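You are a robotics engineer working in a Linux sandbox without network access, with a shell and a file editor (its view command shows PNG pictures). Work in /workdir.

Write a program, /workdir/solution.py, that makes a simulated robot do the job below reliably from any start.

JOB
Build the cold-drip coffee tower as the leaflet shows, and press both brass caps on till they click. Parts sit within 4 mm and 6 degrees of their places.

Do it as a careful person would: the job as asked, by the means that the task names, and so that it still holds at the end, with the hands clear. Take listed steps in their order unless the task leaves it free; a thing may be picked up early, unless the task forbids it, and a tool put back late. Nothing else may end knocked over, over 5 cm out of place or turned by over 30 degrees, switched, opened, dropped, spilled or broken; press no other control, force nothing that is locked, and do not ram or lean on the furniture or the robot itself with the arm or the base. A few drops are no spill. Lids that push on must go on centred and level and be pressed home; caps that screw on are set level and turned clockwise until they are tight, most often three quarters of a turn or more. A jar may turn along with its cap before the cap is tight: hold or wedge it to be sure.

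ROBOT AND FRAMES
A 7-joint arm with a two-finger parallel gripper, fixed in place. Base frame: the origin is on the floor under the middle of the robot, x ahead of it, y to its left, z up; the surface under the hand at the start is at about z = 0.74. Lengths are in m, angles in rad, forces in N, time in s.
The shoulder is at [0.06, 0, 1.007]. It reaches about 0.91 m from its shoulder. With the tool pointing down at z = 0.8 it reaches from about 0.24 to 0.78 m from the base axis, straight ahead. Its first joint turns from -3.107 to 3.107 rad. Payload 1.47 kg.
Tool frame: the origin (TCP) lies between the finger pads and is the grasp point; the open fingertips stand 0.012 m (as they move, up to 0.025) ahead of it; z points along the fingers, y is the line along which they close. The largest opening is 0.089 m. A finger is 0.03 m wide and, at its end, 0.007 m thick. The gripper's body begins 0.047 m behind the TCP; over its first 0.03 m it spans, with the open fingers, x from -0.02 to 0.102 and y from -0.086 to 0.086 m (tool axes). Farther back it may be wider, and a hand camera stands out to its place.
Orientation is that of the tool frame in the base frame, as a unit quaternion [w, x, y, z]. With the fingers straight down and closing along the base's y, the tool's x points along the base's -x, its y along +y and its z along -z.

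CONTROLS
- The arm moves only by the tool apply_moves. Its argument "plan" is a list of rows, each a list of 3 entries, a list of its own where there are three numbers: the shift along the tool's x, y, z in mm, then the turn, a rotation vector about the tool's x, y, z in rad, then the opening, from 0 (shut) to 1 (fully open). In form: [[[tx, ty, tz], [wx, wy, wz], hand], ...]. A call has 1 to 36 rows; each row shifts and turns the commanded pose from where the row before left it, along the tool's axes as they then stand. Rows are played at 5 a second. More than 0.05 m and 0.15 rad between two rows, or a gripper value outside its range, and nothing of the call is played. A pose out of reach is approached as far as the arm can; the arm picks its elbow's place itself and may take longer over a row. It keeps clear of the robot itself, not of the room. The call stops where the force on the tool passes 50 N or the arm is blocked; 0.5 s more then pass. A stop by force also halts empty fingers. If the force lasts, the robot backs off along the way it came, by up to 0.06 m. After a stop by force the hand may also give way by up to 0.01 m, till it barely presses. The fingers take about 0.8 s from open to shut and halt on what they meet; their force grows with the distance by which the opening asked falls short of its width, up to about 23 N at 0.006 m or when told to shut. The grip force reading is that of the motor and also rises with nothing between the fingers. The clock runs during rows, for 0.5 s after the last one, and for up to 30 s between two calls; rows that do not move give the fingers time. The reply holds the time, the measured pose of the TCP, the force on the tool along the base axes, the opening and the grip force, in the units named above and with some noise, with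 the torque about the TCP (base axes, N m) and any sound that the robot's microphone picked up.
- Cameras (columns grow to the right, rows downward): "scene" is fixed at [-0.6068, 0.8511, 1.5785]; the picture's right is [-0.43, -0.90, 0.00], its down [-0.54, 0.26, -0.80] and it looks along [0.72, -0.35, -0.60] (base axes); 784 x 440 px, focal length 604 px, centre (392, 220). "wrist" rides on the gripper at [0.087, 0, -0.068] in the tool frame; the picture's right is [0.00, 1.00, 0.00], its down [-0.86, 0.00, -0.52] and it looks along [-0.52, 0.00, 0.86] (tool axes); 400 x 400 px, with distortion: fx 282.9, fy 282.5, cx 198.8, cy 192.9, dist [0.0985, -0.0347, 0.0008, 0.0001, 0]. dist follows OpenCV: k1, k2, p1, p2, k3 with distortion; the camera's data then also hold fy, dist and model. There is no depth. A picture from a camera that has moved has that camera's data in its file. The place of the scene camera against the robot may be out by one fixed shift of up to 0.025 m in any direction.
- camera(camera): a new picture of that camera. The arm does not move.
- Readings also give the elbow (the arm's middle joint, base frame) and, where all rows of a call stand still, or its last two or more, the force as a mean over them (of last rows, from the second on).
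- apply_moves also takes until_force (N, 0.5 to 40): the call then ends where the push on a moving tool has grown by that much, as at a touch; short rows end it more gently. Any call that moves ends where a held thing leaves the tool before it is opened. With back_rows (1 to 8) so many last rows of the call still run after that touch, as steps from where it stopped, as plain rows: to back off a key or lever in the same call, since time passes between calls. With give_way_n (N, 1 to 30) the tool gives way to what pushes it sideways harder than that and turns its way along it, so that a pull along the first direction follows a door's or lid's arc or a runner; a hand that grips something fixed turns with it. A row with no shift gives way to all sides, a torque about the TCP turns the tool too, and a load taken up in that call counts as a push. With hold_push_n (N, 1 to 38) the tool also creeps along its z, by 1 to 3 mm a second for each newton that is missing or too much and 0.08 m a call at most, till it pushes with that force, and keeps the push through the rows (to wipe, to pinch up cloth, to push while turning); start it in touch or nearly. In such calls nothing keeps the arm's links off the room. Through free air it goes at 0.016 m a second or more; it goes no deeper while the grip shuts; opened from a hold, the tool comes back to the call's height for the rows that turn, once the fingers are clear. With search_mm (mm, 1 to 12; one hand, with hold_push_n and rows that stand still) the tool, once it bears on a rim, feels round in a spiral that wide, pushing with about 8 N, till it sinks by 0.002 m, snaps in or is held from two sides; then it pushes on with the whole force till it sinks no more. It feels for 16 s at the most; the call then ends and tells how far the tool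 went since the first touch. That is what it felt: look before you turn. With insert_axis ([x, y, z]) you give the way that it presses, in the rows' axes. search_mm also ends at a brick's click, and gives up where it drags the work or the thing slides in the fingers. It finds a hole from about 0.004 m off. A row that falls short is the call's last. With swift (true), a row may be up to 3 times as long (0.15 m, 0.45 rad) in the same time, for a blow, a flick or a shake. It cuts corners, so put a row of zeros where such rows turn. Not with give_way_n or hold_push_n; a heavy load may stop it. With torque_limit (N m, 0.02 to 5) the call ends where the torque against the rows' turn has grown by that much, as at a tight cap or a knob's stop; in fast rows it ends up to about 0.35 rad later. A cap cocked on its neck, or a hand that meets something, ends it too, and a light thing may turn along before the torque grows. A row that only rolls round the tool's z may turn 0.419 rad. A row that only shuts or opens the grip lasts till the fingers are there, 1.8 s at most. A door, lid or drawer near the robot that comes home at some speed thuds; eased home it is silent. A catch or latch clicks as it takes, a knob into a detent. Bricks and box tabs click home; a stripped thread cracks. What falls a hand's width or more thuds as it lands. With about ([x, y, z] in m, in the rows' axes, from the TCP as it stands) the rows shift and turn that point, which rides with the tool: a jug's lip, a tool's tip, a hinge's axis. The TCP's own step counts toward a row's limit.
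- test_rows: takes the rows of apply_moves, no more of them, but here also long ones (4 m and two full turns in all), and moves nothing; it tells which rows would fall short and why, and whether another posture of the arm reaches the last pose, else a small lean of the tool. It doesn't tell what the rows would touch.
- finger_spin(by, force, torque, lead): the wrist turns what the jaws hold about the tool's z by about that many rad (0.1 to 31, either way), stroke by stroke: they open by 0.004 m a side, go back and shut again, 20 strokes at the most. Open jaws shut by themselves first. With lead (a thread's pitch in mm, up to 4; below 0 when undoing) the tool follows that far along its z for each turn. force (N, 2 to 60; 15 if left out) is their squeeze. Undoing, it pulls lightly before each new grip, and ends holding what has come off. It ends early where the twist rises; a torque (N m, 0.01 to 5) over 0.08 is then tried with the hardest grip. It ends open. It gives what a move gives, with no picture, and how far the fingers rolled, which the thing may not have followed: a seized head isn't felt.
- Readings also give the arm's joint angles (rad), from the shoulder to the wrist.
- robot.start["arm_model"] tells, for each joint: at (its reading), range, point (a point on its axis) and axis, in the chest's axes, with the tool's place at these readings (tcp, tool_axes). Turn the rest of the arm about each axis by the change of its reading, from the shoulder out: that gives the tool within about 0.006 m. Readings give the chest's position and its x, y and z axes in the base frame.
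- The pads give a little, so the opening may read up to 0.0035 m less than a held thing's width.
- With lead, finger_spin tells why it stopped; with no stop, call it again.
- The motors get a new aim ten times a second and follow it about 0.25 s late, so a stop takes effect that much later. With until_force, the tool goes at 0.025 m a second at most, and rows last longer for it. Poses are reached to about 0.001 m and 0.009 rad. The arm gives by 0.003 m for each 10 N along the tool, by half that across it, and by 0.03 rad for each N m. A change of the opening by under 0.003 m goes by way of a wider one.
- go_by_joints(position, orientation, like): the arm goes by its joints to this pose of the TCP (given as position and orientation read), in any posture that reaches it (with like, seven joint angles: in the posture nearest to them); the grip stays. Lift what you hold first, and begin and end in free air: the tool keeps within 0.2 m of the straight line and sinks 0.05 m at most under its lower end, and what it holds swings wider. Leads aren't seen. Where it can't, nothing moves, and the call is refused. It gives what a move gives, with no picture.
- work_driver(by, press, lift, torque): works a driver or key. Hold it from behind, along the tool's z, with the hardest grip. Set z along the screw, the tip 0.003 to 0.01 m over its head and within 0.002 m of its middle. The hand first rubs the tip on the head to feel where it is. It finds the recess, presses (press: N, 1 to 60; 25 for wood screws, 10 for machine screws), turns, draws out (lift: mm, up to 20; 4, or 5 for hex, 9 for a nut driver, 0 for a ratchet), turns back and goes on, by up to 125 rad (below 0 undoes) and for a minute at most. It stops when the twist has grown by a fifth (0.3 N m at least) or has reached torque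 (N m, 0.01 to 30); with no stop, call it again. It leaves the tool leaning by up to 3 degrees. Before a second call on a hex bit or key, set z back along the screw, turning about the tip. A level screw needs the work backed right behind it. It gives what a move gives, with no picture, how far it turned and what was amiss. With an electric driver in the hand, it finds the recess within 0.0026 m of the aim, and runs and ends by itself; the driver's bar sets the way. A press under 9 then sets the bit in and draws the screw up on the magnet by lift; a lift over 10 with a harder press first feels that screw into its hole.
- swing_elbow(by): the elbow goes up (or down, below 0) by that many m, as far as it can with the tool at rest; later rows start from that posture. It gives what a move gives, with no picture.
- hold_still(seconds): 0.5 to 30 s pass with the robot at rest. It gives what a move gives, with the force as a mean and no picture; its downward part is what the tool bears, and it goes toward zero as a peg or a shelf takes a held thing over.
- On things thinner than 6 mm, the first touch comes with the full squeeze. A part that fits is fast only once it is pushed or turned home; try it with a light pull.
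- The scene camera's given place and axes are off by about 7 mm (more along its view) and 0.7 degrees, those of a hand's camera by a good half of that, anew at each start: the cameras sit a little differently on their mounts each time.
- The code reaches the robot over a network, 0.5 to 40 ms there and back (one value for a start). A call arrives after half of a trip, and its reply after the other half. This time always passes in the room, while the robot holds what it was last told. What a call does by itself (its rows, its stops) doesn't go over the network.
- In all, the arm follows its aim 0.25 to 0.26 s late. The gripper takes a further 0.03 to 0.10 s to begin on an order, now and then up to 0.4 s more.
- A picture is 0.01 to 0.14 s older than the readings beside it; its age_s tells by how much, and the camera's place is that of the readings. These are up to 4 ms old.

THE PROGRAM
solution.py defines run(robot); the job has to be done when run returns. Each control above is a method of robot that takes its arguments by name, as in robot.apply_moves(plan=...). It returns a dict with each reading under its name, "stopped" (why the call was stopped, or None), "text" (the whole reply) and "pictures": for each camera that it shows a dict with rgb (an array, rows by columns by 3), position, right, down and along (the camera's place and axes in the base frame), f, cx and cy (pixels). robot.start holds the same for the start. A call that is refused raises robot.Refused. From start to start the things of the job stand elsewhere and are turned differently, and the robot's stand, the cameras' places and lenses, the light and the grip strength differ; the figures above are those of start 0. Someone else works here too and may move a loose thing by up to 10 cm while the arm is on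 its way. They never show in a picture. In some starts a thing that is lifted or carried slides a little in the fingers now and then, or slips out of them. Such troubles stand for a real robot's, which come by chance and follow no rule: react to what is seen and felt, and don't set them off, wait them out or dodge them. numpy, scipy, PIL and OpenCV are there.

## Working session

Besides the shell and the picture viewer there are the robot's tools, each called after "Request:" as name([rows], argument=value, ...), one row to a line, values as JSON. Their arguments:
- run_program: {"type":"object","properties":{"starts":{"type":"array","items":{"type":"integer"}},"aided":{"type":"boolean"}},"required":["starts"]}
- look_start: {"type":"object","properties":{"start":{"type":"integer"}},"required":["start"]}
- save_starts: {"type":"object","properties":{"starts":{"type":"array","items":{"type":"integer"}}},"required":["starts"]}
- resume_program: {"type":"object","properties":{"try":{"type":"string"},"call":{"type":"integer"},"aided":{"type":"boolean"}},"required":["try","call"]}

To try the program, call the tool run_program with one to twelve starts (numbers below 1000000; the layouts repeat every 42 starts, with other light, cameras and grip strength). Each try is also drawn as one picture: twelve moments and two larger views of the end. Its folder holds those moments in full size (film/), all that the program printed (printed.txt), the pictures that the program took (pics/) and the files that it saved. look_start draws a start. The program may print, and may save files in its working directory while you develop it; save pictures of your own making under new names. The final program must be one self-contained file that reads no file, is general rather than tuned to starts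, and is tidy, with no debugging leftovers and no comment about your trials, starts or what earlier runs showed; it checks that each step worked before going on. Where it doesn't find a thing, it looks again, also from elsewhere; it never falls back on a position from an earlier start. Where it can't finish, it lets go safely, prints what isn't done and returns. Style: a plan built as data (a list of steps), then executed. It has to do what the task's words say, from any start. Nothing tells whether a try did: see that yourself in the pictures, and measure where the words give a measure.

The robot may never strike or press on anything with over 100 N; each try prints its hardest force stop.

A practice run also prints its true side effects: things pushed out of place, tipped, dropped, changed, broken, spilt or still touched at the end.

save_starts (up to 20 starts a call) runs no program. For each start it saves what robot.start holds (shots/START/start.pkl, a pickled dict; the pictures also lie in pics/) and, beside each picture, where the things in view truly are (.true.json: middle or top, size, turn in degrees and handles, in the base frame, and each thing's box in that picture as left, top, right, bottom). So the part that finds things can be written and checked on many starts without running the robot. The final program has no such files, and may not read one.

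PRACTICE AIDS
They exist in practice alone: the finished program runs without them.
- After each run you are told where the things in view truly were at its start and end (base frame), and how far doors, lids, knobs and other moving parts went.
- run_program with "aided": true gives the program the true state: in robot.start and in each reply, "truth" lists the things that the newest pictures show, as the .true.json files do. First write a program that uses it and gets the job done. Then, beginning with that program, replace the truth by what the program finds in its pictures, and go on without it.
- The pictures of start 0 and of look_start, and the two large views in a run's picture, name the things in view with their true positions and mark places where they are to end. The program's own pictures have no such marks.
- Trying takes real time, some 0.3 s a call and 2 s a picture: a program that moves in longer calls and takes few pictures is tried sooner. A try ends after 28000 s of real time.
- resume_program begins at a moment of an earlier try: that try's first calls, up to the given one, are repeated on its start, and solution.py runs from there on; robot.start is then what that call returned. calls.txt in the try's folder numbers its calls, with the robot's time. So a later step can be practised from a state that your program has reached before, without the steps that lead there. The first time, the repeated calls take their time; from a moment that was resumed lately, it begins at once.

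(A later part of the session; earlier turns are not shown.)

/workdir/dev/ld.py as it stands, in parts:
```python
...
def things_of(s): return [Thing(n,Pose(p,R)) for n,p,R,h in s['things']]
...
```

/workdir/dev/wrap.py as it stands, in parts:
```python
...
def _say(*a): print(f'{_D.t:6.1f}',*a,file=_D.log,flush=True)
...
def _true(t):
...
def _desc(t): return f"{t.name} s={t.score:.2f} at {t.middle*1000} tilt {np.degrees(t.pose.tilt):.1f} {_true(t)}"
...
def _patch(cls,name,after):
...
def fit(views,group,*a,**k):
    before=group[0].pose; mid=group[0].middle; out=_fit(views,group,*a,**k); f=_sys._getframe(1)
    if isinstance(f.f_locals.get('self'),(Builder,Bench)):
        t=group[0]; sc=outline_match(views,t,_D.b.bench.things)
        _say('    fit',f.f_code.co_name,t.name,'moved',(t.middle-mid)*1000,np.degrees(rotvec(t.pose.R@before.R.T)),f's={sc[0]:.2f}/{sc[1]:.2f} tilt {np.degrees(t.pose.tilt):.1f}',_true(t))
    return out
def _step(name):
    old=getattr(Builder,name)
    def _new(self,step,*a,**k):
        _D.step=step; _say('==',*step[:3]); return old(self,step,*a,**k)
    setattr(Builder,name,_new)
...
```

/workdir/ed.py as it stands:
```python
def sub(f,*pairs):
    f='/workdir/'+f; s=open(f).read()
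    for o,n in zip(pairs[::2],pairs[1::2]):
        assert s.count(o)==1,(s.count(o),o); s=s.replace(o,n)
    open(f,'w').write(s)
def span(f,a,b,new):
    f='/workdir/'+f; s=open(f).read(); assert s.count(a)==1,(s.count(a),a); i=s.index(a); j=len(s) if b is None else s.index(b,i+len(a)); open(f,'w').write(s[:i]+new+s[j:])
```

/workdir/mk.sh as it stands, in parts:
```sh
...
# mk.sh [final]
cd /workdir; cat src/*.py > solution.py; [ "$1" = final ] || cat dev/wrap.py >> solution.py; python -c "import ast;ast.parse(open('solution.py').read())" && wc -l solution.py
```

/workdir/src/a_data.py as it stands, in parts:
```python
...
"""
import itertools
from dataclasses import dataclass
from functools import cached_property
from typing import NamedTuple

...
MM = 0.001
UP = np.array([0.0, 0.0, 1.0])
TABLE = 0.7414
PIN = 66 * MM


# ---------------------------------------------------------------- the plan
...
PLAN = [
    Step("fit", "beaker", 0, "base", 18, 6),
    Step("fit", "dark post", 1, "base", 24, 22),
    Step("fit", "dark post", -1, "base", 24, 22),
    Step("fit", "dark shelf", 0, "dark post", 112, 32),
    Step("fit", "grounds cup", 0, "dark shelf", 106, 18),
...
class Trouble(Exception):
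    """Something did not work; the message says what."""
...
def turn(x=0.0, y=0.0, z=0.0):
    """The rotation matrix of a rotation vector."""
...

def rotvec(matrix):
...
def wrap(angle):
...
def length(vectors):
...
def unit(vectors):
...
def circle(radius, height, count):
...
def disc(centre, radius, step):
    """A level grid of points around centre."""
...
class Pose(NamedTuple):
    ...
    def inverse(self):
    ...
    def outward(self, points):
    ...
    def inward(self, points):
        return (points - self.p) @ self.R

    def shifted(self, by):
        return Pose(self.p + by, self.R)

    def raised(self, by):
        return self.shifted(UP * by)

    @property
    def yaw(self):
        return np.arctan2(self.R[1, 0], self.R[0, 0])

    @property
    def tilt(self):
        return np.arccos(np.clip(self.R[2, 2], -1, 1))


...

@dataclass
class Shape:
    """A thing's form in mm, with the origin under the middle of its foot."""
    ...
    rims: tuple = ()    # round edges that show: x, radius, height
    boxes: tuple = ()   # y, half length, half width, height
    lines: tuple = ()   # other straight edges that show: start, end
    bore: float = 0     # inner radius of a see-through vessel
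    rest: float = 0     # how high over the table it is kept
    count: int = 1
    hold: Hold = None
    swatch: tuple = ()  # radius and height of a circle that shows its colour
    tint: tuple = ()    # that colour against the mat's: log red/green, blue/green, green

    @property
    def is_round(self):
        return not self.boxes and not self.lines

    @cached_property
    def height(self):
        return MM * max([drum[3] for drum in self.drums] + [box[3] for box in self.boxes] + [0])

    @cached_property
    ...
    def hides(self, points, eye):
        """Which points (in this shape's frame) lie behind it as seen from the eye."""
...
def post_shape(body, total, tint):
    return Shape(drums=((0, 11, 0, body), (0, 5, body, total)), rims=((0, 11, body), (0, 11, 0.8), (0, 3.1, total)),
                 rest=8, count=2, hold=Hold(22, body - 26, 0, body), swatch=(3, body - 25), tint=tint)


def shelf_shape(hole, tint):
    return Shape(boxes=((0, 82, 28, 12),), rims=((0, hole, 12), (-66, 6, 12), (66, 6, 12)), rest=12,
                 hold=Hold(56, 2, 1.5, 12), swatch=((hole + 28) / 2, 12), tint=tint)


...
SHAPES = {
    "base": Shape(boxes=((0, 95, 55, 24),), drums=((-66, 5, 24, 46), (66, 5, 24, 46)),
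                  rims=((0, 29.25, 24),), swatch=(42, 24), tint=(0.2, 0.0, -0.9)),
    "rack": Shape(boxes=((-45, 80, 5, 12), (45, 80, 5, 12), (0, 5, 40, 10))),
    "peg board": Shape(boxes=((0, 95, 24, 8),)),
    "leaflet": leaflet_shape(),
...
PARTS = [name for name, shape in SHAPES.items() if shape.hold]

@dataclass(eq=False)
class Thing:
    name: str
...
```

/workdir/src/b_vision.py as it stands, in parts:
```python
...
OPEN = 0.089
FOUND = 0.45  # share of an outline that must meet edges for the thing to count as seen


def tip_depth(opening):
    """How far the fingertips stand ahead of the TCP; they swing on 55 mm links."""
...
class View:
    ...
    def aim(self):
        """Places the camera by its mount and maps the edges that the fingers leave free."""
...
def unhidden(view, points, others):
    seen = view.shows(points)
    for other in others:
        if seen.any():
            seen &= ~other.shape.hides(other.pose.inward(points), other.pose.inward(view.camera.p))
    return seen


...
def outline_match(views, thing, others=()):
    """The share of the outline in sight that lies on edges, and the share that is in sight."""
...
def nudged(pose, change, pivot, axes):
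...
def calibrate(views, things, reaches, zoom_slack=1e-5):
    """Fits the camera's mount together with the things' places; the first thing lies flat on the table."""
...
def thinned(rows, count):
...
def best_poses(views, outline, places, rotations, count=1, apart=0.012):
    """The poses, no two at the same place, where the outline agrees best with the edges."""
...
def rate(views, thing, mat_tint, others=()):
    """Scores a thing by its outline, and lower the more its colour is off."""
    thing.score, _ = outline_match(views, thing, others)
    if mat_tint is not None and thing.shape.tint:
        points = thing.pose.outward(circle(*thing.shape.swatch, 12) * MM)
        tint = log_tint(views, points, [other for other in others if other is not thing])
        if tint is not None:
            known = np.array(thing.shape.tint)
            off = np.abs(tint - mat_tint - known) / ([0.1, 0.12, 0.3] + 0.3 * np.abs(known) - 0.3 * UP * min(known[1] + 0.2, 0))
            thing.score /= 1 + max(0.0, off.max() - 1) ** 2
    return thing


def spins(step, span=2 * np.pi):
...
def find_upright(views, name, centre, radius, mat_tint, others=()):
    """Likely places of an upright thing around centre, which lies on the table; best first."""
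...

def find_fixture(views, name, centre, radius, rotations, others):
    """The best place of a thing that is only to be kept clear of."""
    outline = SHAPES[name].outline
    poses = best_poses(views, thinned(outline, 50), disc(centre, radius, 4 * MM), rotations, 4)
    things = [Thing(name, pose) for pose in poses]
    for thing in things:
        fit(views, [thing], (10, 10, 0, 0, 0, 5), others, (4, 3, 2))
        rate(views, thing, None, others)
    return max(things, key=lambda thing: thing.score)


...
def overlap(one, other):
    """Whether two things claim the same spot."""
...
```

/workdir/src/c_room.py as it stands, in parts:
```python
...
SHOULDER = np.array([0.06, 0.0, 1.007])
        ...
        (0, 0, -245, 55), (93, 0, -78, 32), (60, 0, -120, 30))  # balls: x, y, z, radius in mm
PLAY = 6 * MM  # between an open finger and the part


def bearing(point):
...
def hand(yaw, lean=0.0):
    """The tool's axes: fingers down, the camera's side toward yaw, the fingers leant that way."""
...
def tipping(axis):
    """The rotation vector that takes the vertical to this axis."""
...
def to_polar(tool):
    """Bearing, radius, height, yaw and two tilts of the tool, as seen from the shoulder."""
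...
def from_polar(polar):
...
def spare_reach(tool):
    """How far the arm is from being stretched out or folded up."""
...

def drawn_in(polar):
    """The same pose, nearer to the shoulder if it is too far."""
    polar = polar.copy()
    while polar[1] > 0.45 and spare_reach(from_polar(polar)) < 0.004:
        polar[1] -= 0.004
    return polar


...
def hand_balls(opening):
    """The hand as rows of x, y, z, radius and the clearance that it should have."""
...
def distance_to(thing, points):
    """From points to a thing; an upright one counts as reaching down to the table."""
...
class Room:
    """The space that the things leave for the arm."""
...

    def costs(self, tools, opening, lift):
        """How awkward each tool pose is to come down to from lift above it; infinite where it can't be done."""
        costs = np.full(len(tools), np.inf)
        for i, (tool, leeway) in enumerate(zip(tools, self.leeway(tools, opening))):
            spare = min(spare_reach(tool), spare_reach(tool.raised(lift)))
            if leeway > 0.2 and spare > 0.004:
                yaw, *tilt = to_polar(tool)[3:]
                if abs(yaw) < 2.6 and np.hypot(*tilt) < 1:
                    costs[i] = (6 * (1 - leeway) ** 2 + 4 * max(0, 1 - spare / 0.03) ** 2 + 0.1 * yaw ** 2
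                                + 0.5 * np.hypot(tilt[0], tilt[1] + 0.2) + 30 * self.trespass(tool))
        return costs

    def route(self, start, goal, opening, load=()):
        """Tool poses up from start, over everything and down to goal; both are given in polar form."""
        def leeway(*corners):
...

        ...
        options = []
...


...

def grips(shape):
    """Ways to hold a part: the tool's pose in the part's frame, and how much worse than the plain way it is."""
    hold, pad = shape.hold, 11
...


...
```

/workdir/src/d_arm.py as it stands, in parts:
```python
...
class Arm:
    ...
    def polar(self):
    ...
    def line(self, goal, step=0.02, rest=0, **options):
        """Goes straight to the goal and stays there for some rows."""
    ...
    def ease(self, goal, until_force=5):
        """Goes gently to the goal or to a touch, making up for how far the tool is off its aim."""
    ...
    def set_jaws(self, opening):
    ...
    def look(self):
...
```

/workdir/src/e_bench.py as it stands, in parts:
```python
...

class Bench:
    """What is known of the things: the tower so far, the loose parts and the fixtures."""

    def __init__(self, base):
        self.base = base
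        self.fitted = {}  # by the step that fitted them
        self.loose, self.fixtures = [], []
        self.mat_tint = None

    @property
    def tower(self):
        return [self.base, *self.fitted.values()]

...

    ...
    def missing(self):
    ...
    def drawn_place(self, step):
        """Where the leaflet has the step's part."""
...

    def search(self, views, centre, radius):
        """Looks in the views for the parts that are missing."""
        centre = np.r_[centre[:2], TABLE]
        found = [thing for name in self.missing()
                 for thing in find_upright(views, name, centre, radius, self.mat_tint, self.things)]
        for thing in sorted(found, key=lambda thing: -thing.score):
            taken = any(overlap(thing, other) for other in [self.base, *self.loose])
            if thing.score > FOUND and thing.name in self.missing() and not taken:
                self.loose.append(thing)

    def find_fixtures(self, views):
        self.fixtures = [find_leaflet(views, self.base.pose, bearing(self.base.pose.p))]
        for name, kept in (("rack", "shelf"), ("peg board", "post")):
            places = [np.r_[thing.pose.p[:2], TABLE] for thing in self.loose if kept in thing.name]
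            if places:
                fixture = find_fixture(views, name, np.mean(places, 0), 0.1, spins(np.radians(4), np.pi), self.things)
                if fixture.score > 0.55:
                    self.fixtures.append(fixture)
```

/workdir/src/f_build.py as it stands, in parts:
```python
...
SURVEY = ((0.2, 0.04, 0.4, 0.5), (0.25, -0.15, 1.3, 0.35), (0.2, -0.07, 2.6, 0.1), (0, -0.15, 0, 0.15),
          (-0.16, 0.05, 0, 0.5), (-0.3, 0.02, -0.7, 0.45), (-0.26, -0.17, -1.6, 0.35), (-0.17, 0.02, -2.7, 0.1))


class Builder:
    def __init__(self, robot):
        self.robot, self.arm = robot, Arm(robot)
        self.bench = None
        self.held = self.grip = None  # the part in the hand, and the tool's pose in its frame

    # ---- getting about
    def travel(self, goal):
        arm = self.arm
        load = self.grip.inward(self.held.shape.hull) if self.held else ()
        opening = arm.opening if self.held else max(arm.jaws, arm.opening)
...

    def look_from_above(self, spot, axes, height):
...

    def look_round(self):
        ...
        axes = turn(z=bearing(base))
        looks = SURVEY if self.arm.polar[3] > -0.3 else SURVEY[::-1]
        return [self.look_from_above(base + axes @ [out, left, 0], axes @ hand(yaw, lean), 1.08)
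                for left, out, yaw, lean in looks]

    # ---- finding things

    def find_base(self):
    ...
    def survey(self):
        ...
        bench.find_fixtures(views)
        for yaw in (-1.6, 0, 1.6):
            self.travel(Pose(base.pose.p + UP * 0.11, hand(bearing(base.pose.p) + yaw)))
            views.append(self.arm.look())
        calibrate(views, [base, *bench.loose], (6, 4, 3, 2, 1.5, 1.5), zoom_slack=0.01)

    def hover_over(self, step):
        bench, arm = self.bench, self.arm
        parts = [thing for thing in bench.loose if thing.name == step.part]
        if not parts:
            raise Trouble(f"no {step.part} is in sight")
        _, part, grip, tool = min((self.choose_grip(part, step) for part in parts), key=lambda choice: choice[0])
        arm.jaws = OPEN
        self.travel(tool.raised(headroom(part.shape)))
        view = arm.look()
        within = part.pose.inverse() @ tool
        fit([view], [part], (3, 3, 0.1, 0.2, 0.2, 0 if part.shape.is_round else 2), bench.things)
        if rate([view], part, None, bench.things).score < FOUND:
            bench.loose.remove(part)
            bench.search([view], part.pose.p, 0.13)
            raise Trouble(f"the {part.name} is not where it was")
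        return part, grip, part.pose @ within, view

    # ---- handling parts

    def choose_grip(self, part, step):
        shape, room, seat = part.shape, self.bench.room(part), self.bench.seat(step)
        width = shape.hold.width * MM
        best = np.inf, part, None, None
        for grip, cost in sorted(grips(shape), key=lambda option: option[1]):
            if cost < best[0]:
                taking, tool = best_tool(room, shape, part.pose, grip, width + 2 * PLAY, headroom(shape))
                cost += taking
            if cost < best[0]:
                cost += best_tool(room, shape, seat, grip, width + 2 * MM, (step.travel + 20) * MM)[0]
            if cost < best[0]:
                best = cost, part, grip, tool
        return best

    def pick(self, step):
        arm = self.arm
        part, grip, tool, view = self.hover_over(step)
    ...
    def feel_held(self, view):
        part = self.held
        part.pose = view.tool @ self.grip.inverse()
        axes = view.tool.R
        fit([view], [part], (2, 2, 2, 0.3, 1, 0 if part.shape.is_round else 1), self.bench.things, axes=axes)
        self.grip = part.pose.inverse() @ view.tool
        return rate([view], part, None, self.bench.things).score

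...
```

View /workdir/v/a.png

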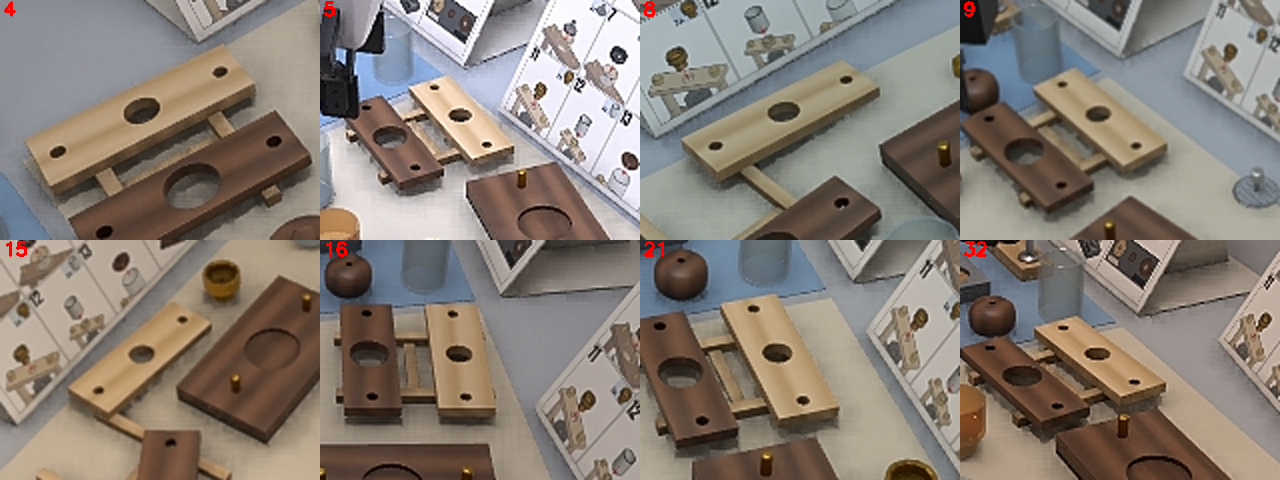

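```bash
cd /workdir && export OMP_NUM_THREADS=1 OPENBLAS_NUM_THREADS=1; python - <<'E'
from ed import *
sub('src/a_data.py','''blue/green, green
''','''blue/green, green
    matt: bool = False  # as bright from every side
''','swatch=(3, body - 25), tint=tint)','swatch=(3, body - 25), tint=tint, matt=True)','12), tint=tint)','12), tint=tint, matt=True)',
''', swatch=(42, 24), tint=(0.2, 0.0, -0.9))''',')','import itertools\n','import itertools\nfrom collections import Counter\n')
sub('src/b_vision.py',"""            off = np.abs(tint - mat_tint - known) / ([0.1, 0.12, 0.3] + 0.3 * np.abs(known) - 0.3 * UP * min(known[1] + 0.2, 0))
""","""            spread = [0.08, 0.12, 0.18 if thing.shape.matt else 0.5] + np.abs(known) * [0.3, 0.4, 0.15]
            off = np.abs(tint - mat_tint - known) / spread
""",'''FOUND = 0.45  # share of an outline that must meet edges for the thing to count as seen
''','''FOUND = 0.38  # share of an outline that must meet edges for the thing to count as seen
GONE = 0.2    # with less than this share it is not there
''','        if seen.any():\n','        if seen.any() and not other.shape.bore:\n',
'def find_fixture(','''def find_nearby(views, thing, shifts, turns, others):
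    """The thing at the best of the given shifts and turns from where it was taken to be."""
    shape, pose = thing.shape, thing.pose
    hidden = np.all([shape.hides(shape.outline[:, :3], pose.inward(view.camera.p)) for view in views], 0)
    outline = shape.outline[~hidden | (shape.outline[:, 6] != 0) | bool(shape.bore)]
    middle = UP * shape.height / 2
    poses = best_poses(views, thinned(outline, 80) - np.r_[middle, 0, 0, 0, 0], thing.middle + shifts,
                       [rotation @ pose.R for rotation in turns], 3, 0.003)
    things = [Thing(thing.name, pose.shifted(-pose.R @ middle)) for pose in poses]
    others = [other for other in others if other is not thing]
    for option in things:
        fit(views, [option], (1, 1, 1, 2, 2, 2), others, (3, 2, 1.5))
        rate(views, option, None, others)
    return max(things, key=lambda option: option.score)


def find_fixture(''')
span('src/c_room.py','    def costs(','    def route(','''    def costs(self, tools, opening, lift):
        """How awkward each tool pose is to come down to from lift above it; infinite where it can't be done."""
        costs = np.array([strain(tool, lift) for tool in tools])
        reached = np.flatnonzero(np.isfinite(costs))
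        if len(reached):
            leeway = self.leeway([tools[i] for i in reached], opening)
            trespass = np.array([self.trespass(tools[i]) for i in reached])
            costs[reached] += np.where(leeway > 0.2, 10 * (1 - leeway) ** 2 + 30 * trespass, np.inf)
        return costs

''')
sub('src/c_room.py','def drawn_in(','''def strain(tool, lift):
    """How awkward the arm's posture is from this pose up to lift above it."""
    spare = min(spare_reach(tool), spare_reach(tool.raised(lift)))
    if spare < 0.004:
        return np.inf
    yaw, *tilt = to_polar(tool)[3:]
    if abs(yaw) > 2.6 or np.hypot(*tilt) > 1:
        return np.inf
    return 3 * max(0, 1 - spare / 0.025) ** 2 + 0.1 * yaw ** 2 + 0.5 * np.hypot(tilt[0], tilt[1] + 0.2)


def drawn_in(''','''PLAY = 6 * MM  # between an open finger and the part
''','''PAD = 11  # mm from the fingertips to where the pads hold best
''')
span('src/c_room.py','def grips(',None,'''class Grip(NamedTuple):
    cost: float
    tool: Pose      # in the part's frame
    opening: float  # of the fingers as they come down


def grips(shape):
    """Ways to hold a part, the surest first."""
    hold, options = shape.hold, []

    def add(cost, axes, offset, height):
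        place = np.array([offset, 0, height]) * MM - axes[:, 2] * (tip_depth(hold.width * MM) - PAD * MM)
        for play, risk in ((6, 0), (3, 1)):
            options.append(Grip(cost + risk, Pose(place, axes), (hold.width + 2 * play) * MM))

    for lean in np.linspace(-0.6, 0.6, 17 if shape.is_round else 13):
        cost = 2 * abs(lean) + 6 * lean ** 2
        if shape.is_round:
            lowest = hold.floor + PAD * np.cos(lean) + 15 * abs(np.sin(lean))
            add(cost, hand(0, lean), 0, max(hold.tip + PAD / np.cos(lean), lowest))
            continue
        rolls, offsets = (0, -0.08, 0.08, -0.14, 0.14, -0.21, 0.21, -0.28, 0.28), (0, -18, 18, -36, 36, -52, 52, -67, 67)
        for roll, offset, bite in itertools.product(rolls, offsets, (10, 6.5, 3.5)):
            height = hold.top - bite - hold.width / 2 * abs(np.tan(roll)) + PAD * np.cos(lean)
            add(cost + 18 * abs(roll) + (offset / 35) ** 2 + (10 - bite) ** 2 / 25,
                turn(x=roll) @ hand(0, lean), offset - PAD * np.sin(lean), height)
    return sorted(options, key=lambda grip: grip.cost)


def likenesses(shape, pose):
    """The poses in which a part looks the same as in this one."""
    return [Pose(pose.p, pose.R @ spin) for spin in spins(np.pi / 18 if shape.is_round else np.pi)]


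def headroom(shape):
    """How far above its grip the hand is clear of a part and sees it."""
    return max(0.055, shape.height - shape.hold.tip * MM + 0.02)


def best_tool(room, shape, pose, in_part, opening, lift):
    """The cost and the tool's pose for holding a part at this pose, given the tool's pose in the part's frame."""
    tools = [like @ in_part for like in likenesses(shape, pose)]
    costs = room.costs(tools, opening, lift)
    return costs.min(), tools[costs.argmin()]


def seating_tool(room, step, seat, in_part):
    shape = SHAPES[step.part]
    return best_tool(room, shape, seat, in_part, (shape.hold.width + 2) * MM, (step.travel + 20) * MM)


class Take(NamedTuple):
    """A way to pick a part up."""
    cost: float
    part: Thing = None
    grip: Grip = None
    tool: Pose = None


def best_take(room, part, step=None, seat=None):
    """The best way to take a part; given a step and its seat, one with which it can be seated too."""
    best = Take(np.inf)
    for grip in grips(part.shape):
        if grip.cost >= best.cost:
            break
        cost, tool = best_tool(room, part.shape, part.pose, grip.tool, grip.opening, headroom(part.shape))
        cost += grip.cost
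        if step and cost < best.cost:
            cost += seating_tool(room, step, seat, grip.tool)[0]
        if cost < best.cost:
            best = Take(cost, part, grip, tool)
    return best


''')
span('src/e_bench.py','class Bench:','    @property\n    def tower','''class Bench:
    """What is known of the things: the tower so far, the loose parts and the fixtures."""

    def __init__(self, base):
        self.base = base
        self.fitted = {}  # by the step that fitted them
        self.loose, self.fixtures = [], []
        self.mat_tint = None
        self.ground = None  # points of the table that lie within the kit

''')
span('src/e_bench.py','    def search(','    def find_fixtures','''    def search(self, views, centre, radius):
        """Looks in the views for the parts that are missing."""
        centre = np.r_[centre[:2], TABLE]
        found = [thing for name in self.missing()
                 for thing in find_upright(views, name, centre, radius, self.mat_tint, self.things)]
        for thing in sorted(found, key=lambda thing: -thing.score):
            taken = any(overlap(thing, other) for other in [self.base, *self.loose])
            if thing.score > FOUND and thing.name in self.missing() and not taken:
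                self.loose.append(thing)

    def is_gone(self, views, thing):
        score, in_sight = outline_match(views, thing, self.things)
        return in_sight > 0.5 and score < GONE

    def forget_moved(self, views):
        """Forgets the loose parts that the views show to have gone, and tells which."""
        gone = [thing for thing in self.loose if self.is_gone(views, thing)]
        self.loose = [thing for thing in self.loose if thing not in gone]
        return gone

    def follow_tower(self, views):
        """Fits the tower to the views; tells whether it is where it was taken to be."""
        before = [thing.pose for thing in self.tower]
        fit(views, self.tower, (1, 1, 0, 0, 0, 0.5), self.things)
        score, in_sight = outline_match(views, self.base, self.things)
        if score < FOUND:
            for thing, pose in zip(self.tower, before):
                thing.pose = pose
        return score >= FOUND or in_sight < 0.2

    def refind_tower(self, views):
        """Finds the tower after a shift, and forgets its newest parts if they have come off."""
        old = self.base.pose
        rotations = [turn(z=old.yaw + angle) for angle in np.radians(np.arange(-88, 91, 2))]
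        base = find_fixture(views, "base", old.p, 0.14, rotations, self.loose)
        if base.score > FOUND:
            for thing in self.tower:
                thing.pose = base.pose @ old.inverse() @ thing.pose
        if self.follow_tower(views):
            while self.fitted and self.is_gone(views, self.tower[-1]):
                self.fitted.popitem()

    def room_at(self, step, without=None):
        """The room as it will be when the step's turn has come."""
        earlier = [done for done in PLAN[:PLAN.index(step)] if done.action == "fit"]
        used = {done.part for done in earlier} - {step.part}
        tower = [Thing(done.part, self.drawn_place(done)) for done in earlier]
        loose = [thing for thing in self.loose if thing.name not in used and thing is not without]
        return Room([self.base, *tower, *loose, *self.fixtures])

    def free_spots(self, part):
        """Upright poses for a part on the table, the roomiest first."""
        others = [thing for thing in self.things if thing is not part]
        from_tower = distance_to(self.base, self.ground)
        out = length(self.ground[:, :2] - SHOULDER[:2])
        spots = []
        for spin in spins(np.pi if part.shape.is_round else np.pi / 12, np.pi):
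            points = self.ground[:, None] + part.shape.hull @ spin.T
            gaps = np.min([distance_to(other, points).min(1) for other in others], 0)
            merit = np.minimum(gaps, 0.05) + 0.3 * np.minimum(from_tower, 0.12) - 2 * (out - 0.45) ** 2 / 3
            spots += [(merit[i], Pose(self.ground[i], spin)) for i in np.flatnonzero(gaps > 0.008)]
        return [pose for _, pose in sorted(spots, key=lambda spot: -spot[0])[:150]]

    def parking(self, part, in_part):
        """The cost and the tool's pose for setting a part down where it is easy to take when its turn comes."""
        step = next(step for step in PLAN if step.part == part.name)
        room, later = self.room(part), self.room_at(step, part)
        opening = (part.shape.hold.width + 8) * MM
        drop = max(0, 2 * MM - in_part.outward(hand_balls(opening)[:, :3])[:, 2].min())
        plain = grips(part.shape)[0]
        best = np.inf, None
        for rank, spot in enumerate(self.free_spots(part)):
            cost, tool = best_tool(room, part.shape, spot.raised(drop), in_part, opening, headroom(part.shape))
            cost += 0.03 * rank + best_tool(later, part.shape, spot, plain.tool, plain.opening, 0.05)[0]
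            best = min(best, (cost, tool), key=lambda option: option[0])
            if best[0] < 0.03 * rank + 0.6:
                break
        return best

    def mark_ground(self):
        border = ConvexHull([thing.pose.p[:2] + aside[:2] for thing in [self.base, *self.loose]
                             for aside in circle(0.02, 0, 6)]).equations
        points = disc(self.base.pose.p, 0.45, 0.015)
        self.ground = points[(np.c_[points[:, :2], np.ones(len(points))] @ border.T).max(1) < 0]

''')
sub('src/c_room.py','def grips(shape):','@cache\ndef grips(shape):')
sub('src/a_data.py','import cached_property','import cache, cached_property','@dataclass\nclass Shape','@dataclass(eq=False)\nclass Shape')
sub('src/f_build.py','''        self.held = self.grip = None  # the part in the hand, and the tool's pose in its frame
''','''        self.held = self.in_part = None  # the part in the hand, and the tool's pose in its frame
        self.clicked = set()  # the sides on which a cap was heard to click

    @property
    def undone(self):
        fitted = self.bench.fitted if self.bench else {}
        return [step for step in PLAN if step._replace(action="fit") not in fitted
                or step.action == "press" and step.side not in self.clicked]
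''','self.grip.inward(self.held','self.in_part.inward(self.held','''    # ---- finding things
''','''    def look_about(self, spot):
        spot = np.r_[spot[:2], TABLE]
        yaws = (-1.2, 0, 1.2) if self.arm.polar[3] < 0 else (1.2, 0, -1.2)
        by_tower = length(spot[:2] - self.bench.base.pose.p[:2]) < 0.3
        height = max([0.98] + [thing.middle[2] + 0.12 for thing in self.bench.tower if by_tower])
        return [self.look_from_above(spot, hand(bearing(spot) + yaw, 0.3), height) for yaw in yaws]

    # ---- finding things
''',"axes @ hand(yaw, lean), 1.08)","axes @ hand(yaw, lean), height)","        looks = SURVEY if","        height = max(1.08, self.bench.tower[-1].middle[2] + 0.12)\n        looks = SURVEY if")
span('src/f_build.py','        for yaw in (-1.6, 0, 1.6):',None,'''        for yaw in (-1.6, 0, 1.6):
            tool = Pose(base.pose.p + UP * 0.12, hand(bearing(base.pose.p) + yaw))
            if bench.room().costs([tool], OPEN, 0)[0] < 2:
                self.travel(tool)
                views.append(self.arm.look())
        calibrate(views, [base, *bench.loose], (6, 4, 3, 2, 1.5, 1.5), zoom_slack=0.01)
        if bench.missing():
            self.look_everywhere()
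        bench.mark_ground()

    def look_everywhere(self, wanted=PARTS):
        """Goes over the kit and its surroundings, patch by patch, till none of the wanted parts is missing."""
        bench = self.bench
        axes = turn(z=bearing(bench.base.pose.p))
        for left, out in PATCHES:
            if set(wanted) & set(bench.missing()):
                spot = bench.base.pose.p + axes @ [out, left, 0]
                views = self.look_about(spot)
                bench.forget_moved(views)
                bench.search(views, spot, 0.2)

    def take_stock(self, spot):
        """Brings what is known up to date around a spot where something went amiss."""
        bench = self.bench
        views = self.look_about(spot)
        if length(spot[:2] - bench.base.pose.p[:2]) < 0.15:
            bench.refind_tower(views)
        bench.forget_moved(views)
        bench.search(views, spot, 0.25)
        if bench.missing():
            views = self.look_round()
            bench.forget_moved(views)
            bench.search(views, bench.base.pose.p, 0.5)

    # ---- handling parts

    def pick(self, take):
        """Looks at the part from close by, grips it and lifts it off its place."""
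        arm, bench, part = self.arm, self.bench, take.part
        in_part = part.pose.inverse() @ take.tool
        arm.jaws = OPEN
        self.travel(take.tool.raised(headroom(part.shape)))
        views = [arm.look()]
        for thing in bench.forget_moved(views):
            raise Trouble(f"the {thing.name} is not where it was")
        self.sight(views, part)
        arm.set_jaws(take.grip.opening)
        if not arm.line((part.pose @ in_part).raised(0.004), step=0.005, rest=1, until_force=4):
            raise Trouble(f"the fingers met something beside the {part.name}")
        self.sight([*views, arm.look()], part)
        tool = part.pose @ in_part
        if not arm.ease(tool, until_force=4) and arm.pose.p[2] > tool.p[2] + 2.5 * MM:
            raise Trouble(f"the fingers met something beside the {part.name}")
        arm.set_jaws(0)
        self.held, self.in_part = part, part.pose.inverse() @ arm.pose
        self.in_part = self.in_part.shifted(in_part.R[:, 1] * (in_part.R[:, 1] @ (in_part.p - self.in_part.p)))
        if abs(arm.opening - part.shape.hold.width * MM + MM) > 4 * MM:
            self.held = None
            arm.set_jaws(take.grip.opening)
            raise Trouble(f"the fingers missed the {part.name}")
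        if not arm.line(arm.aim.raised(0.035), step=0.01):
            raise Trouble(f"the {part.name} did not come up: {arm.stopped}")

    def sight(self, views, part):
        """Pins down a loose part's pose; the last view must show it."""
        pose, shape = part.pose, part.shape
        level = TABLE + shape.rest * MM
        if shape.is_round and pose.tilt < 0.12 and abs(pose.p[2] - level) < 3 * MM:
            foot = np.r_[part.middle[:2], np.clip(pose.p[2], level - MM, level)]
            part.pose = Pose(foot, turn(*-tipping(pose.R[:, 2])) @ pose.R)
        fit(views, [part], (3, 3, 0.03, 0.3, 0.3, 2), self.bench.things)
        if rate(views[-1:], part, None, self.bench.things).score < (FOUND if len(views) == 1 else GONE):
            self.bench.loose.remove(part)
            raise Trouble(f"the {part.name} is not where it was")

    def is_holding(self):
        return self.held and self.arm.opening > 0.5 * self.held.shape.hold.width * MM

    def follow_held(self, view):
        """Sees how the part has slid in the fingers."""
        part, things = self.held, self.bench.things
        across = view.tool.R[:, 1]
        ahead = unit(np.cross(across, UP))
        axes = np.c_[ahead, across, np.cross(ahead, across)]
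        expected = Thing(part.name, view.tool @ self.in_part.inverse())
        pads = view.tool.outward(UP * (tip_depth(view.opening) - PAD * MM / 2))
        options = []
        for down, tip in itertools.product(np.arange(-3, 16, 3) * MM, (0, -0.12, 0.12, -0.24, 0.24)):
            part.pose = nudged(expected.pose, np.array([0, 0, -down, 0, tip, 0]), pads, axes)
            fit([view], [part], (0.03, 0.05, 3, 0.3, 2, 0.5), things, (3, 2, 1.5), axes, pads)
            options.append((outline_match([view], part, things)[0] - 0.2 * abs(tip) - 4 * abs(down), part.pose))
        score, part.pose = max(options, key=lambda option: option[0])
        if score < GONE:
            raise Trouble(f"the {part.name} is not to be made out in the fingers")
        self.in_part = part.pose.inverse() @ view.tool

    def seating(self, step):
        """The tool's pose with the held part on its seat."""
        cost, tool = seating_tool(self.bench.room(self.held), step, self.bench.seat(step), self.in_part)
        if cost == np.inf:
            raise Trouble(f"the {step.part} can't be seated as it is held")
        return tool

    def seat_held(self, step):
        """Lines the held part up over its seat and lowers it till it bears there."""
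        arm, bench = self.arm, self.bench
        lift = (step.travel + 20) * MM
        for nudge in NUDGES:
            tool = self.seating(step)
            in_seat = bench.seat(step).inverse() @ tool @ self.in_part.inverse()
            self.travel(tool.raised(lift))
            view = arm.look()
            self.follow_held(view)
            if not bench.follow_tower([view]) or bench.is_gone([view], bench.tower[-1]):
                raise Trouble("the tower is not as it was")
            tool = (bench.seat(step) @ in_seat @ self.in_part).shifted(nudge)
            arm.sounds.clear()
            if self.lower(tool, step.travel * MM):
                return
            arm.line(arm.aim.raised(max(0.0, tool.p[2] + lift - arm.aim.p[2])), step=0.005, until_force=10)
        raise Trouble(f"the {step.part} will not go onto its seat")

    def lower(self, tool, travel):
        """Tells whether the held part came to bear with the tool at this pose."""
        arm = self.arm
        heights = travel + 5 * MM, travel + 2 * MM, -10 * MM
        free = arm.line(tool.raised(travel + 8 * MM), step=0.005, until_force=5)
        free = free and all(arm.ease(tool.raised(height)) for height in heights)
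        if self.is_holding() and 2 * MM < arm.pose.p[2] - tool.p[2] < travel - 2 * MM:
            arm.line(Pose(np.r_[arm.pose.p[:2], tool.p[2] - 10 * MM], arm.aim.R), step=0.002, until_force=8)
        if not self.is_holding():
            raise Trouble(f"the {self.held.name} slipped out of the fingers")
        return not free and arm.pose.p[2] - tool.p[2] < 2.7 * MM

    def let_go(self):
        """Opens as far as there is room, and rises clear of the part."""
        arm, part = self.arm, self.held
        room = self.bench.room(part)
        part.pose = arm.pose @ self.in_part.inverse()
        openings = part.shape.hold.width * MM + np.array([12, 8, 5, 3.5]) * MM
        arm.set_jaws(next((wide for wide in openings if room.leeway([arm.pose], wide)[0] > 0.4), openings[-1]))
        self.held = None
        arm.line(from_polar(drawn_in(to_polar(arm.aim.raised(headroom(part.shape))))), step=0.01)
        arm.set_jaws(OPEN)

    def set_down(self):
        """Stands the held part on a free spot of the table."""
        cost, tool = self.bench.parking(self.held, self.in_part)
        if cost == np.inf:
            raise Trouble(f"there is no room to set the {self.held.name} down")
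        self.travel(tool.raised(0.03))
        self.arm.line(tool.raised(-0.012), step=0.003, until_force=4)
        self.let_go()
        self.check_loose()

    def recover(self):
        """After a trouble: empties the hand and looks at how things stand."""
        arm, spot = self.arm, self.arm.pose.p
        if self.held and not self.is_holding():
            self.bench.loose.remove(self.held)
            self.held = None
        arm.line(from_polar(drawn_in(to_polar(arm.aim.raised(0.04)))), step=0.01)
        if self.held:
            self.set_down()
        self.take_stock(spot)

    # ---- the steps

    def fetch_early(self, step):
        """Brings parts forward that the growing tower would get in the way of."""
        bench = self.bench
        for later in self.undone:
            for part in [thing for thing in bench.loose if thing.name == later.part != step.part]:
                then = best_take(bench.room_at(later, part), part).cost
                take = best_take(bench.room(part), part) if then > AWKWARD else Take(np.inf)
                if take.cost + AWKWARD < then and take.cost + bench.parking(part, take.grip.tool)[0] + 1 < then:
                    self.pick(take)
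                    self.set_down()

    def fit(self, step):
        bench = self.bench
        if step.part not in [thing.name for thing in bench.loose]:
            self.look_everywhere([step.part])
        self.fetch_early(step)
        parts = [thing for thing in bench.loose if thing.name == step.part]
        if not parts:
            raise Trouble(f"no {step.part} is in sight")
        take = min((best_take(bench.room(part), part, step, bench.seat(step)) for part in parts), key=COST)
        if take.cost == np.inf:
            take = min((best_take(bench.room(part), part) for part in parts), key=COST)
        if take.cost == np.inf:
            raise Trouble(f"the {step.part} can't be reached")
        self.pick(take)
        self.seat_held(step)
        self.let_go()
        self.check_seat(step, take.part)
        if step.part == "brass cap":
            self.note_click(step)

    def check_seat(self, step, part):
        """Counts the part as fitted once it is seen on its seat."""
        arm, bench = self.arm, self.bench
        seat, views = bench.seat(step), []
        for yaw in (0, -np.copysign(1.2, arm.polar[3])):
            if yaw:
                self.travel(Pose(arm.aim.p + UP * 0.02, turn(z=yaw) @ arm.aim.R))
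            views.append(arm.look())
            part.pose = seat
            fit(views, [part], (2, 2, 0, 0, 0, 1), bench.things)
            rate(views, part, None, bench.things)
            shifts = np.vstack([disc(UP * height * MM, 0.012, 0.002) for height in np.arange(0, step.travel + 6, 2)])
            tilts = [np.eye(3), *(turn(*axis) for angle in (0.1, 0.2, 0.35) for axis in circle(angle, 0, 8))]
            rival = find_nearby(views, part, shifts, tilts, bench.things)
            if part.score > max(0.8 * FOUND, 0.75 * rival.score) and length(part.pose.p - seat.p) < 3.5 * MM:
                bench.loose.remove(part)
                bench.fitted[step] = part
                return
        part.pose = rival.pose
        raise Trouble(f"the {part.name} is not on its seat")

    def note_click(self, step):
        if any(word in sound for sound in self.arm.sounds for word in ("snap", "click")):
            self.clicked.add(step.side)

    def press(self, step):
        """Presses a cap with the shut fingertips, a little harder each time, till it clicks."""
        arm, bench = self.arm, self.bench
        cap = bench.fitted[step._replace(action="fit")]
        options = []
        for lean in (0, 0.15, 0.3):
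            axes = hand(0, lean)
            in_cap = Pose(UP * cap.shape.height - axes @ [-0.012 * (lean > 0), 0, tip_depth(0)], axes)
            cost, tool = best_tool(bench.room(cap), cap.shape, cap.pose, in_cap, 0, 0.02)
            options.append((cost + 5 * lean, tool))
        _, tool = min(options, key=COST)
        arm.jaws = 0
        self.travel(tool.raised(0.02))
        arm.sounds.clear()
        for force in (8, 14, 22):
            if step.side not in self.clicked:
                arm.ease(tool.raised(-0.02), until_force=force)
                self.note_click(step)
        arm.line(tool.raised(0.03))
        if step.side not in self.clicked:
            raise Trouble("the cap did not click")

    def build(self):
        """Works through the plan; a step that fails is tried again after a fresh look."""
        failures = Counter()
        while self.undone:
            step = self.undone[0]
            try:
                if failures[step]:
                    self.recover()
                    step = self.undone[0]
                getattr(self, step.action)(step)
            except (Trouble, self.robot.Refused) as trouble:
                print(f"{step.action} {step.part}: {trouble}")
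                failures[step] += 1
                if failures[step] == TRIES:
                    return

    def stand_clear(self):
        if self.is_holding():
            self.set_down()
        self.held, self.arm.jaws = None, OPEN
        if self.bench:
            self.travel(from_polar([bearing(self.bench.base.pose.p), 0.33, 1.15, 0, 0, 0]))


def run(robot):
    builder = Builder(robot)
    for stages in ((builder.survey, builder.build), (builder.stand_clear,)):
        try:
            for stage in stages:
                stage()
        except (Trouble, robot.Refused) as trouble:
            print(trouble)
    for step in builder.undone:
        print(f"not done: {step.action} {step.part}")
''')
sub('src/f_build.py','''(-0.17, 0.02, -2.7, 0.1))
''','''(-0.17, 0.02, -2.7, 0.1))
PATCHES = ((0, 0), (0, -0.2), (0.22, -0.15), (0.25, 0.08), (0, 0.16), (-0.25, 0.08), (-0.22, -0.15),
           (-0.42, -0.1), (0.42, -0.1))
NUDGES = np.vstack([np.zeros((2, 3)), circle(1.5 * MM, 0, 5)])  # off the aim, for a part that does not go in
AWKWARD = 3.5  # a grip's cost from which it pays to move the part first
TRIES = 8
''','''        self.let_go()
        self.check_loose()
''','''        part = self.held
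        self.let_go()
        part.pose = Pose(np.r_[part.pose.p[:2], TABLE], turn(*-tipping(part.pose.R[:, 2])) @ part.pose.R)
        turns = [turn(z=angle) for angle in np.radians(np.arange(-10, 11, 2))]
        part.pose = find_nearby([self.arm.look()], part, disc(0, 0.02, 0.002), turns, self.bench.things).pose
''',"        if self.held:\n            self.set_down()\n        self.take_stock","        if self.held:\n            self.set_down()\n        arm.jaws = OPEN\n        self.take_stock")
sub('src/a_data.py','PIN = 66 * MM\n','PIN = 66 * MM\nCOST = itemgetter(0)\n','from typing','from operator import itemgetter\nfrom typing')
sub('src/e_bench.py','key=lambda option: option[0])','key=COST)')
sub('dev/wrap.py',"if isinstance(f.f_locals.get('self'),(Builder,Bench)):","if isinstance(f.f_locals.get('self'),(Builder,Bench)) and f.f_code.co_name!='follow_held':",
"def _step(name):","""_fh=Builder.follow_held
def _follow_held(b,view):
    was=view.tool@b.in_part.inverse(); _fh(b,view); t=b.held
    _say('    HELD',t.name,'moved',(t.pose.p-was.p)@view.tool.R*1000,np.degrees(rotvec(t.pose.R@was.R.T))@view.tool.R,'s=%.2f/%.2f'%outline_match([view],t,b.bench.things),f'tilt {np.degrees(t.pose.tilt):.1f}',_true(t))
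Builder.follow_held=_follow_held
_patch(Builder,'lower',lambda b,o,tool,tr:_say('    LOWER',b.held.name,o,(b.arm.pose.p-tool.p)*1000))
_patch(Builder,'check_seat',lambda b,o,step,part:_say('    SEATED',_desc(part),'off',(part.pose.p-b.bench.drawn_place(step).p)*1000))
_pick=Builder.pick
def _pick2(b,take):
    _say('    TAKE',take.part.name,f'cost {take.cost:.1f}/{take.grip.cost:.1f}',take.grip.tool.p*1000,np.degrees(tipping(-take.grip.tool.R[:,2])[:2]),f'w {take.grip.opening*1000:.0f} spare {spare_reach(take.tool)*1000:.0f} yaw {to_polar(take.tool)[3]:.1f}'); return _pick(b,take)
Builder.pick=_pick2
def _step(name):""")
E
sed -i '/^for n in map/,$d' dev/tplan.py; sed -i '1,2d' dev/tplan.py; sed -i "1i exec(open('/workdir/dev/ld.py').read())" dev/tplan.py; cat >> dev/tplan.py <<'E'
for n in map(int,sys.argv[1:]):
    things=things_of(n); b=Bench([t for t in things if t.name=='base'][0]); b.loose=[t for t in things if t is not b.base]; b.mark_ground(); msg=[]; t0=time.time()
    sh=[t for t in things if 'shelf' in t.name]
    if len(sh)==2 and abs(sh[0].pose.yaw-sh[1].pose.yaw)<.01: b.fixtures.append(Thing('rack',Pose(np.r_[(sh[0].pose.p+sh[1].pose.p)[:2]/2,TABLE],turn(z=sh[0].pose.yaw+np.pi/2))))
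    d=lambda k: 'NONE' if k.part is None else f"{k.cost:.1f}/{k.grip.cost:.1f} x{k.grip.tool.p[0]*1000:.0f} {np.degrees(tipping(-k.grip.tool.R[:,2])[:2]).round()}"
    fits=[s for s in PLAN if s.action=='fit']
    for i,s in enumerate(fits):
        for later in fits[i:] if i<1 else []:
            for part in [t for t in b.loose if t.name==later.part!=s.part]:
                then=best_take(b.room_at(later,part),part).cost
                take=best_take(b.room(part),part) if then>AWKWARD else Take(np.inf)
                if take.cost+AWKWARD<then:
                    c,tool=b.parking(part,take.grip.tool); msg.append(f'EARLY {part.name} then {then:.1f} now {d(take)} park {c:.1f}')
                    if take.cost+c+1<then: part.pose=tool@take.grip.tool.inverse()
        c=[t for t in b.loose if t.name==s.part]; seat=b.seat(s)
        if c:
            k=best_take(b.room(c[0]),c[0],s,seat); b.loose.remove(c[0])
            if k.cost>5: msg.append(f"{s.part} {d(k)}")
        b.fitted[s]=Thing(s.part,seat)
    if msg: print(n,round(time.time()-t0,1),'; '.join(msg))
E
python dev/tplan.py $(seq 0 20) > /tmp/a & python dev/tplan.py $(seq 21 41) > /tmp/b; wait; cat /tmp/a /tmp/b | head -40
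```

```text
4 5.8 EARLY pale shelf then 14.3 now 6.0/4.7 x-62 [  0. -29.] park 0.6
7 4.6 pale shelf 5.8/3.2 x-4 [ -8. -11.]
8 6.6 EARLY pale shelf then 11.8 now 7.9/5.3 x36 [12.  0.] park 0.9; EARLY brass cap then 5.9 now 0.4/0.0 x0 [0. 0.] park 0.3
9 4.6 pale shelf 7.3/4.8 x20 [12.  6.]
14 5.8 pale shelf 7.4/4.5 x18 [12.  0.]; dripper 5.1/1.6 x-5 [  0. -21.]
15 7.2 EARLY pale shelf then inf now 4.7/3.5 x20 [8. 6.] park 0.4; EARLY dripper then 8.3 now 1.0/0.4 x2 [0. 9.] park 0.3
16 5.8 EARLY pale shelf then 15.1 now 9.8/8.4 x-75 [ -8. -23.] park 1.0
18 4.5 pale shelf 5.7/3.0 x-20 [-5. -6.]
20 2.2 dripper 5.1/1.6 x-5 [  0. -21.]
21 7.4 EARLY pale shelf then 9.5 now 5.4/4.7 x-62 [  0. -29.] park 0.4; EARLY dripper then 7.9 now 1.8/1.1 x4 [ 0. 17.] park 0.4
23 4.4 pale shelf 5.4/3.0 x-20 [-5. -6.]
25 4.3 pale shelf 7.0/4.0 x-60 [  0. -23.]
28 6.5 EARLY pale shelf then 10.5 now 4.2/2.8 x44 [ 0. 23.] park 1.1
32 6.6 EARLY brass cap then 8.2 now 2.7/0.8 x-3 [  0. -13.] park 0.2; pale shelf 9.7/4.8 x-20 [-12.  -6.]
40 2.1 pale shelf 5.2/2.8 x-28 [  0. -29.]
41 3.7 dripper 5.4/0.4 x-2 [ 0. -9.]
```

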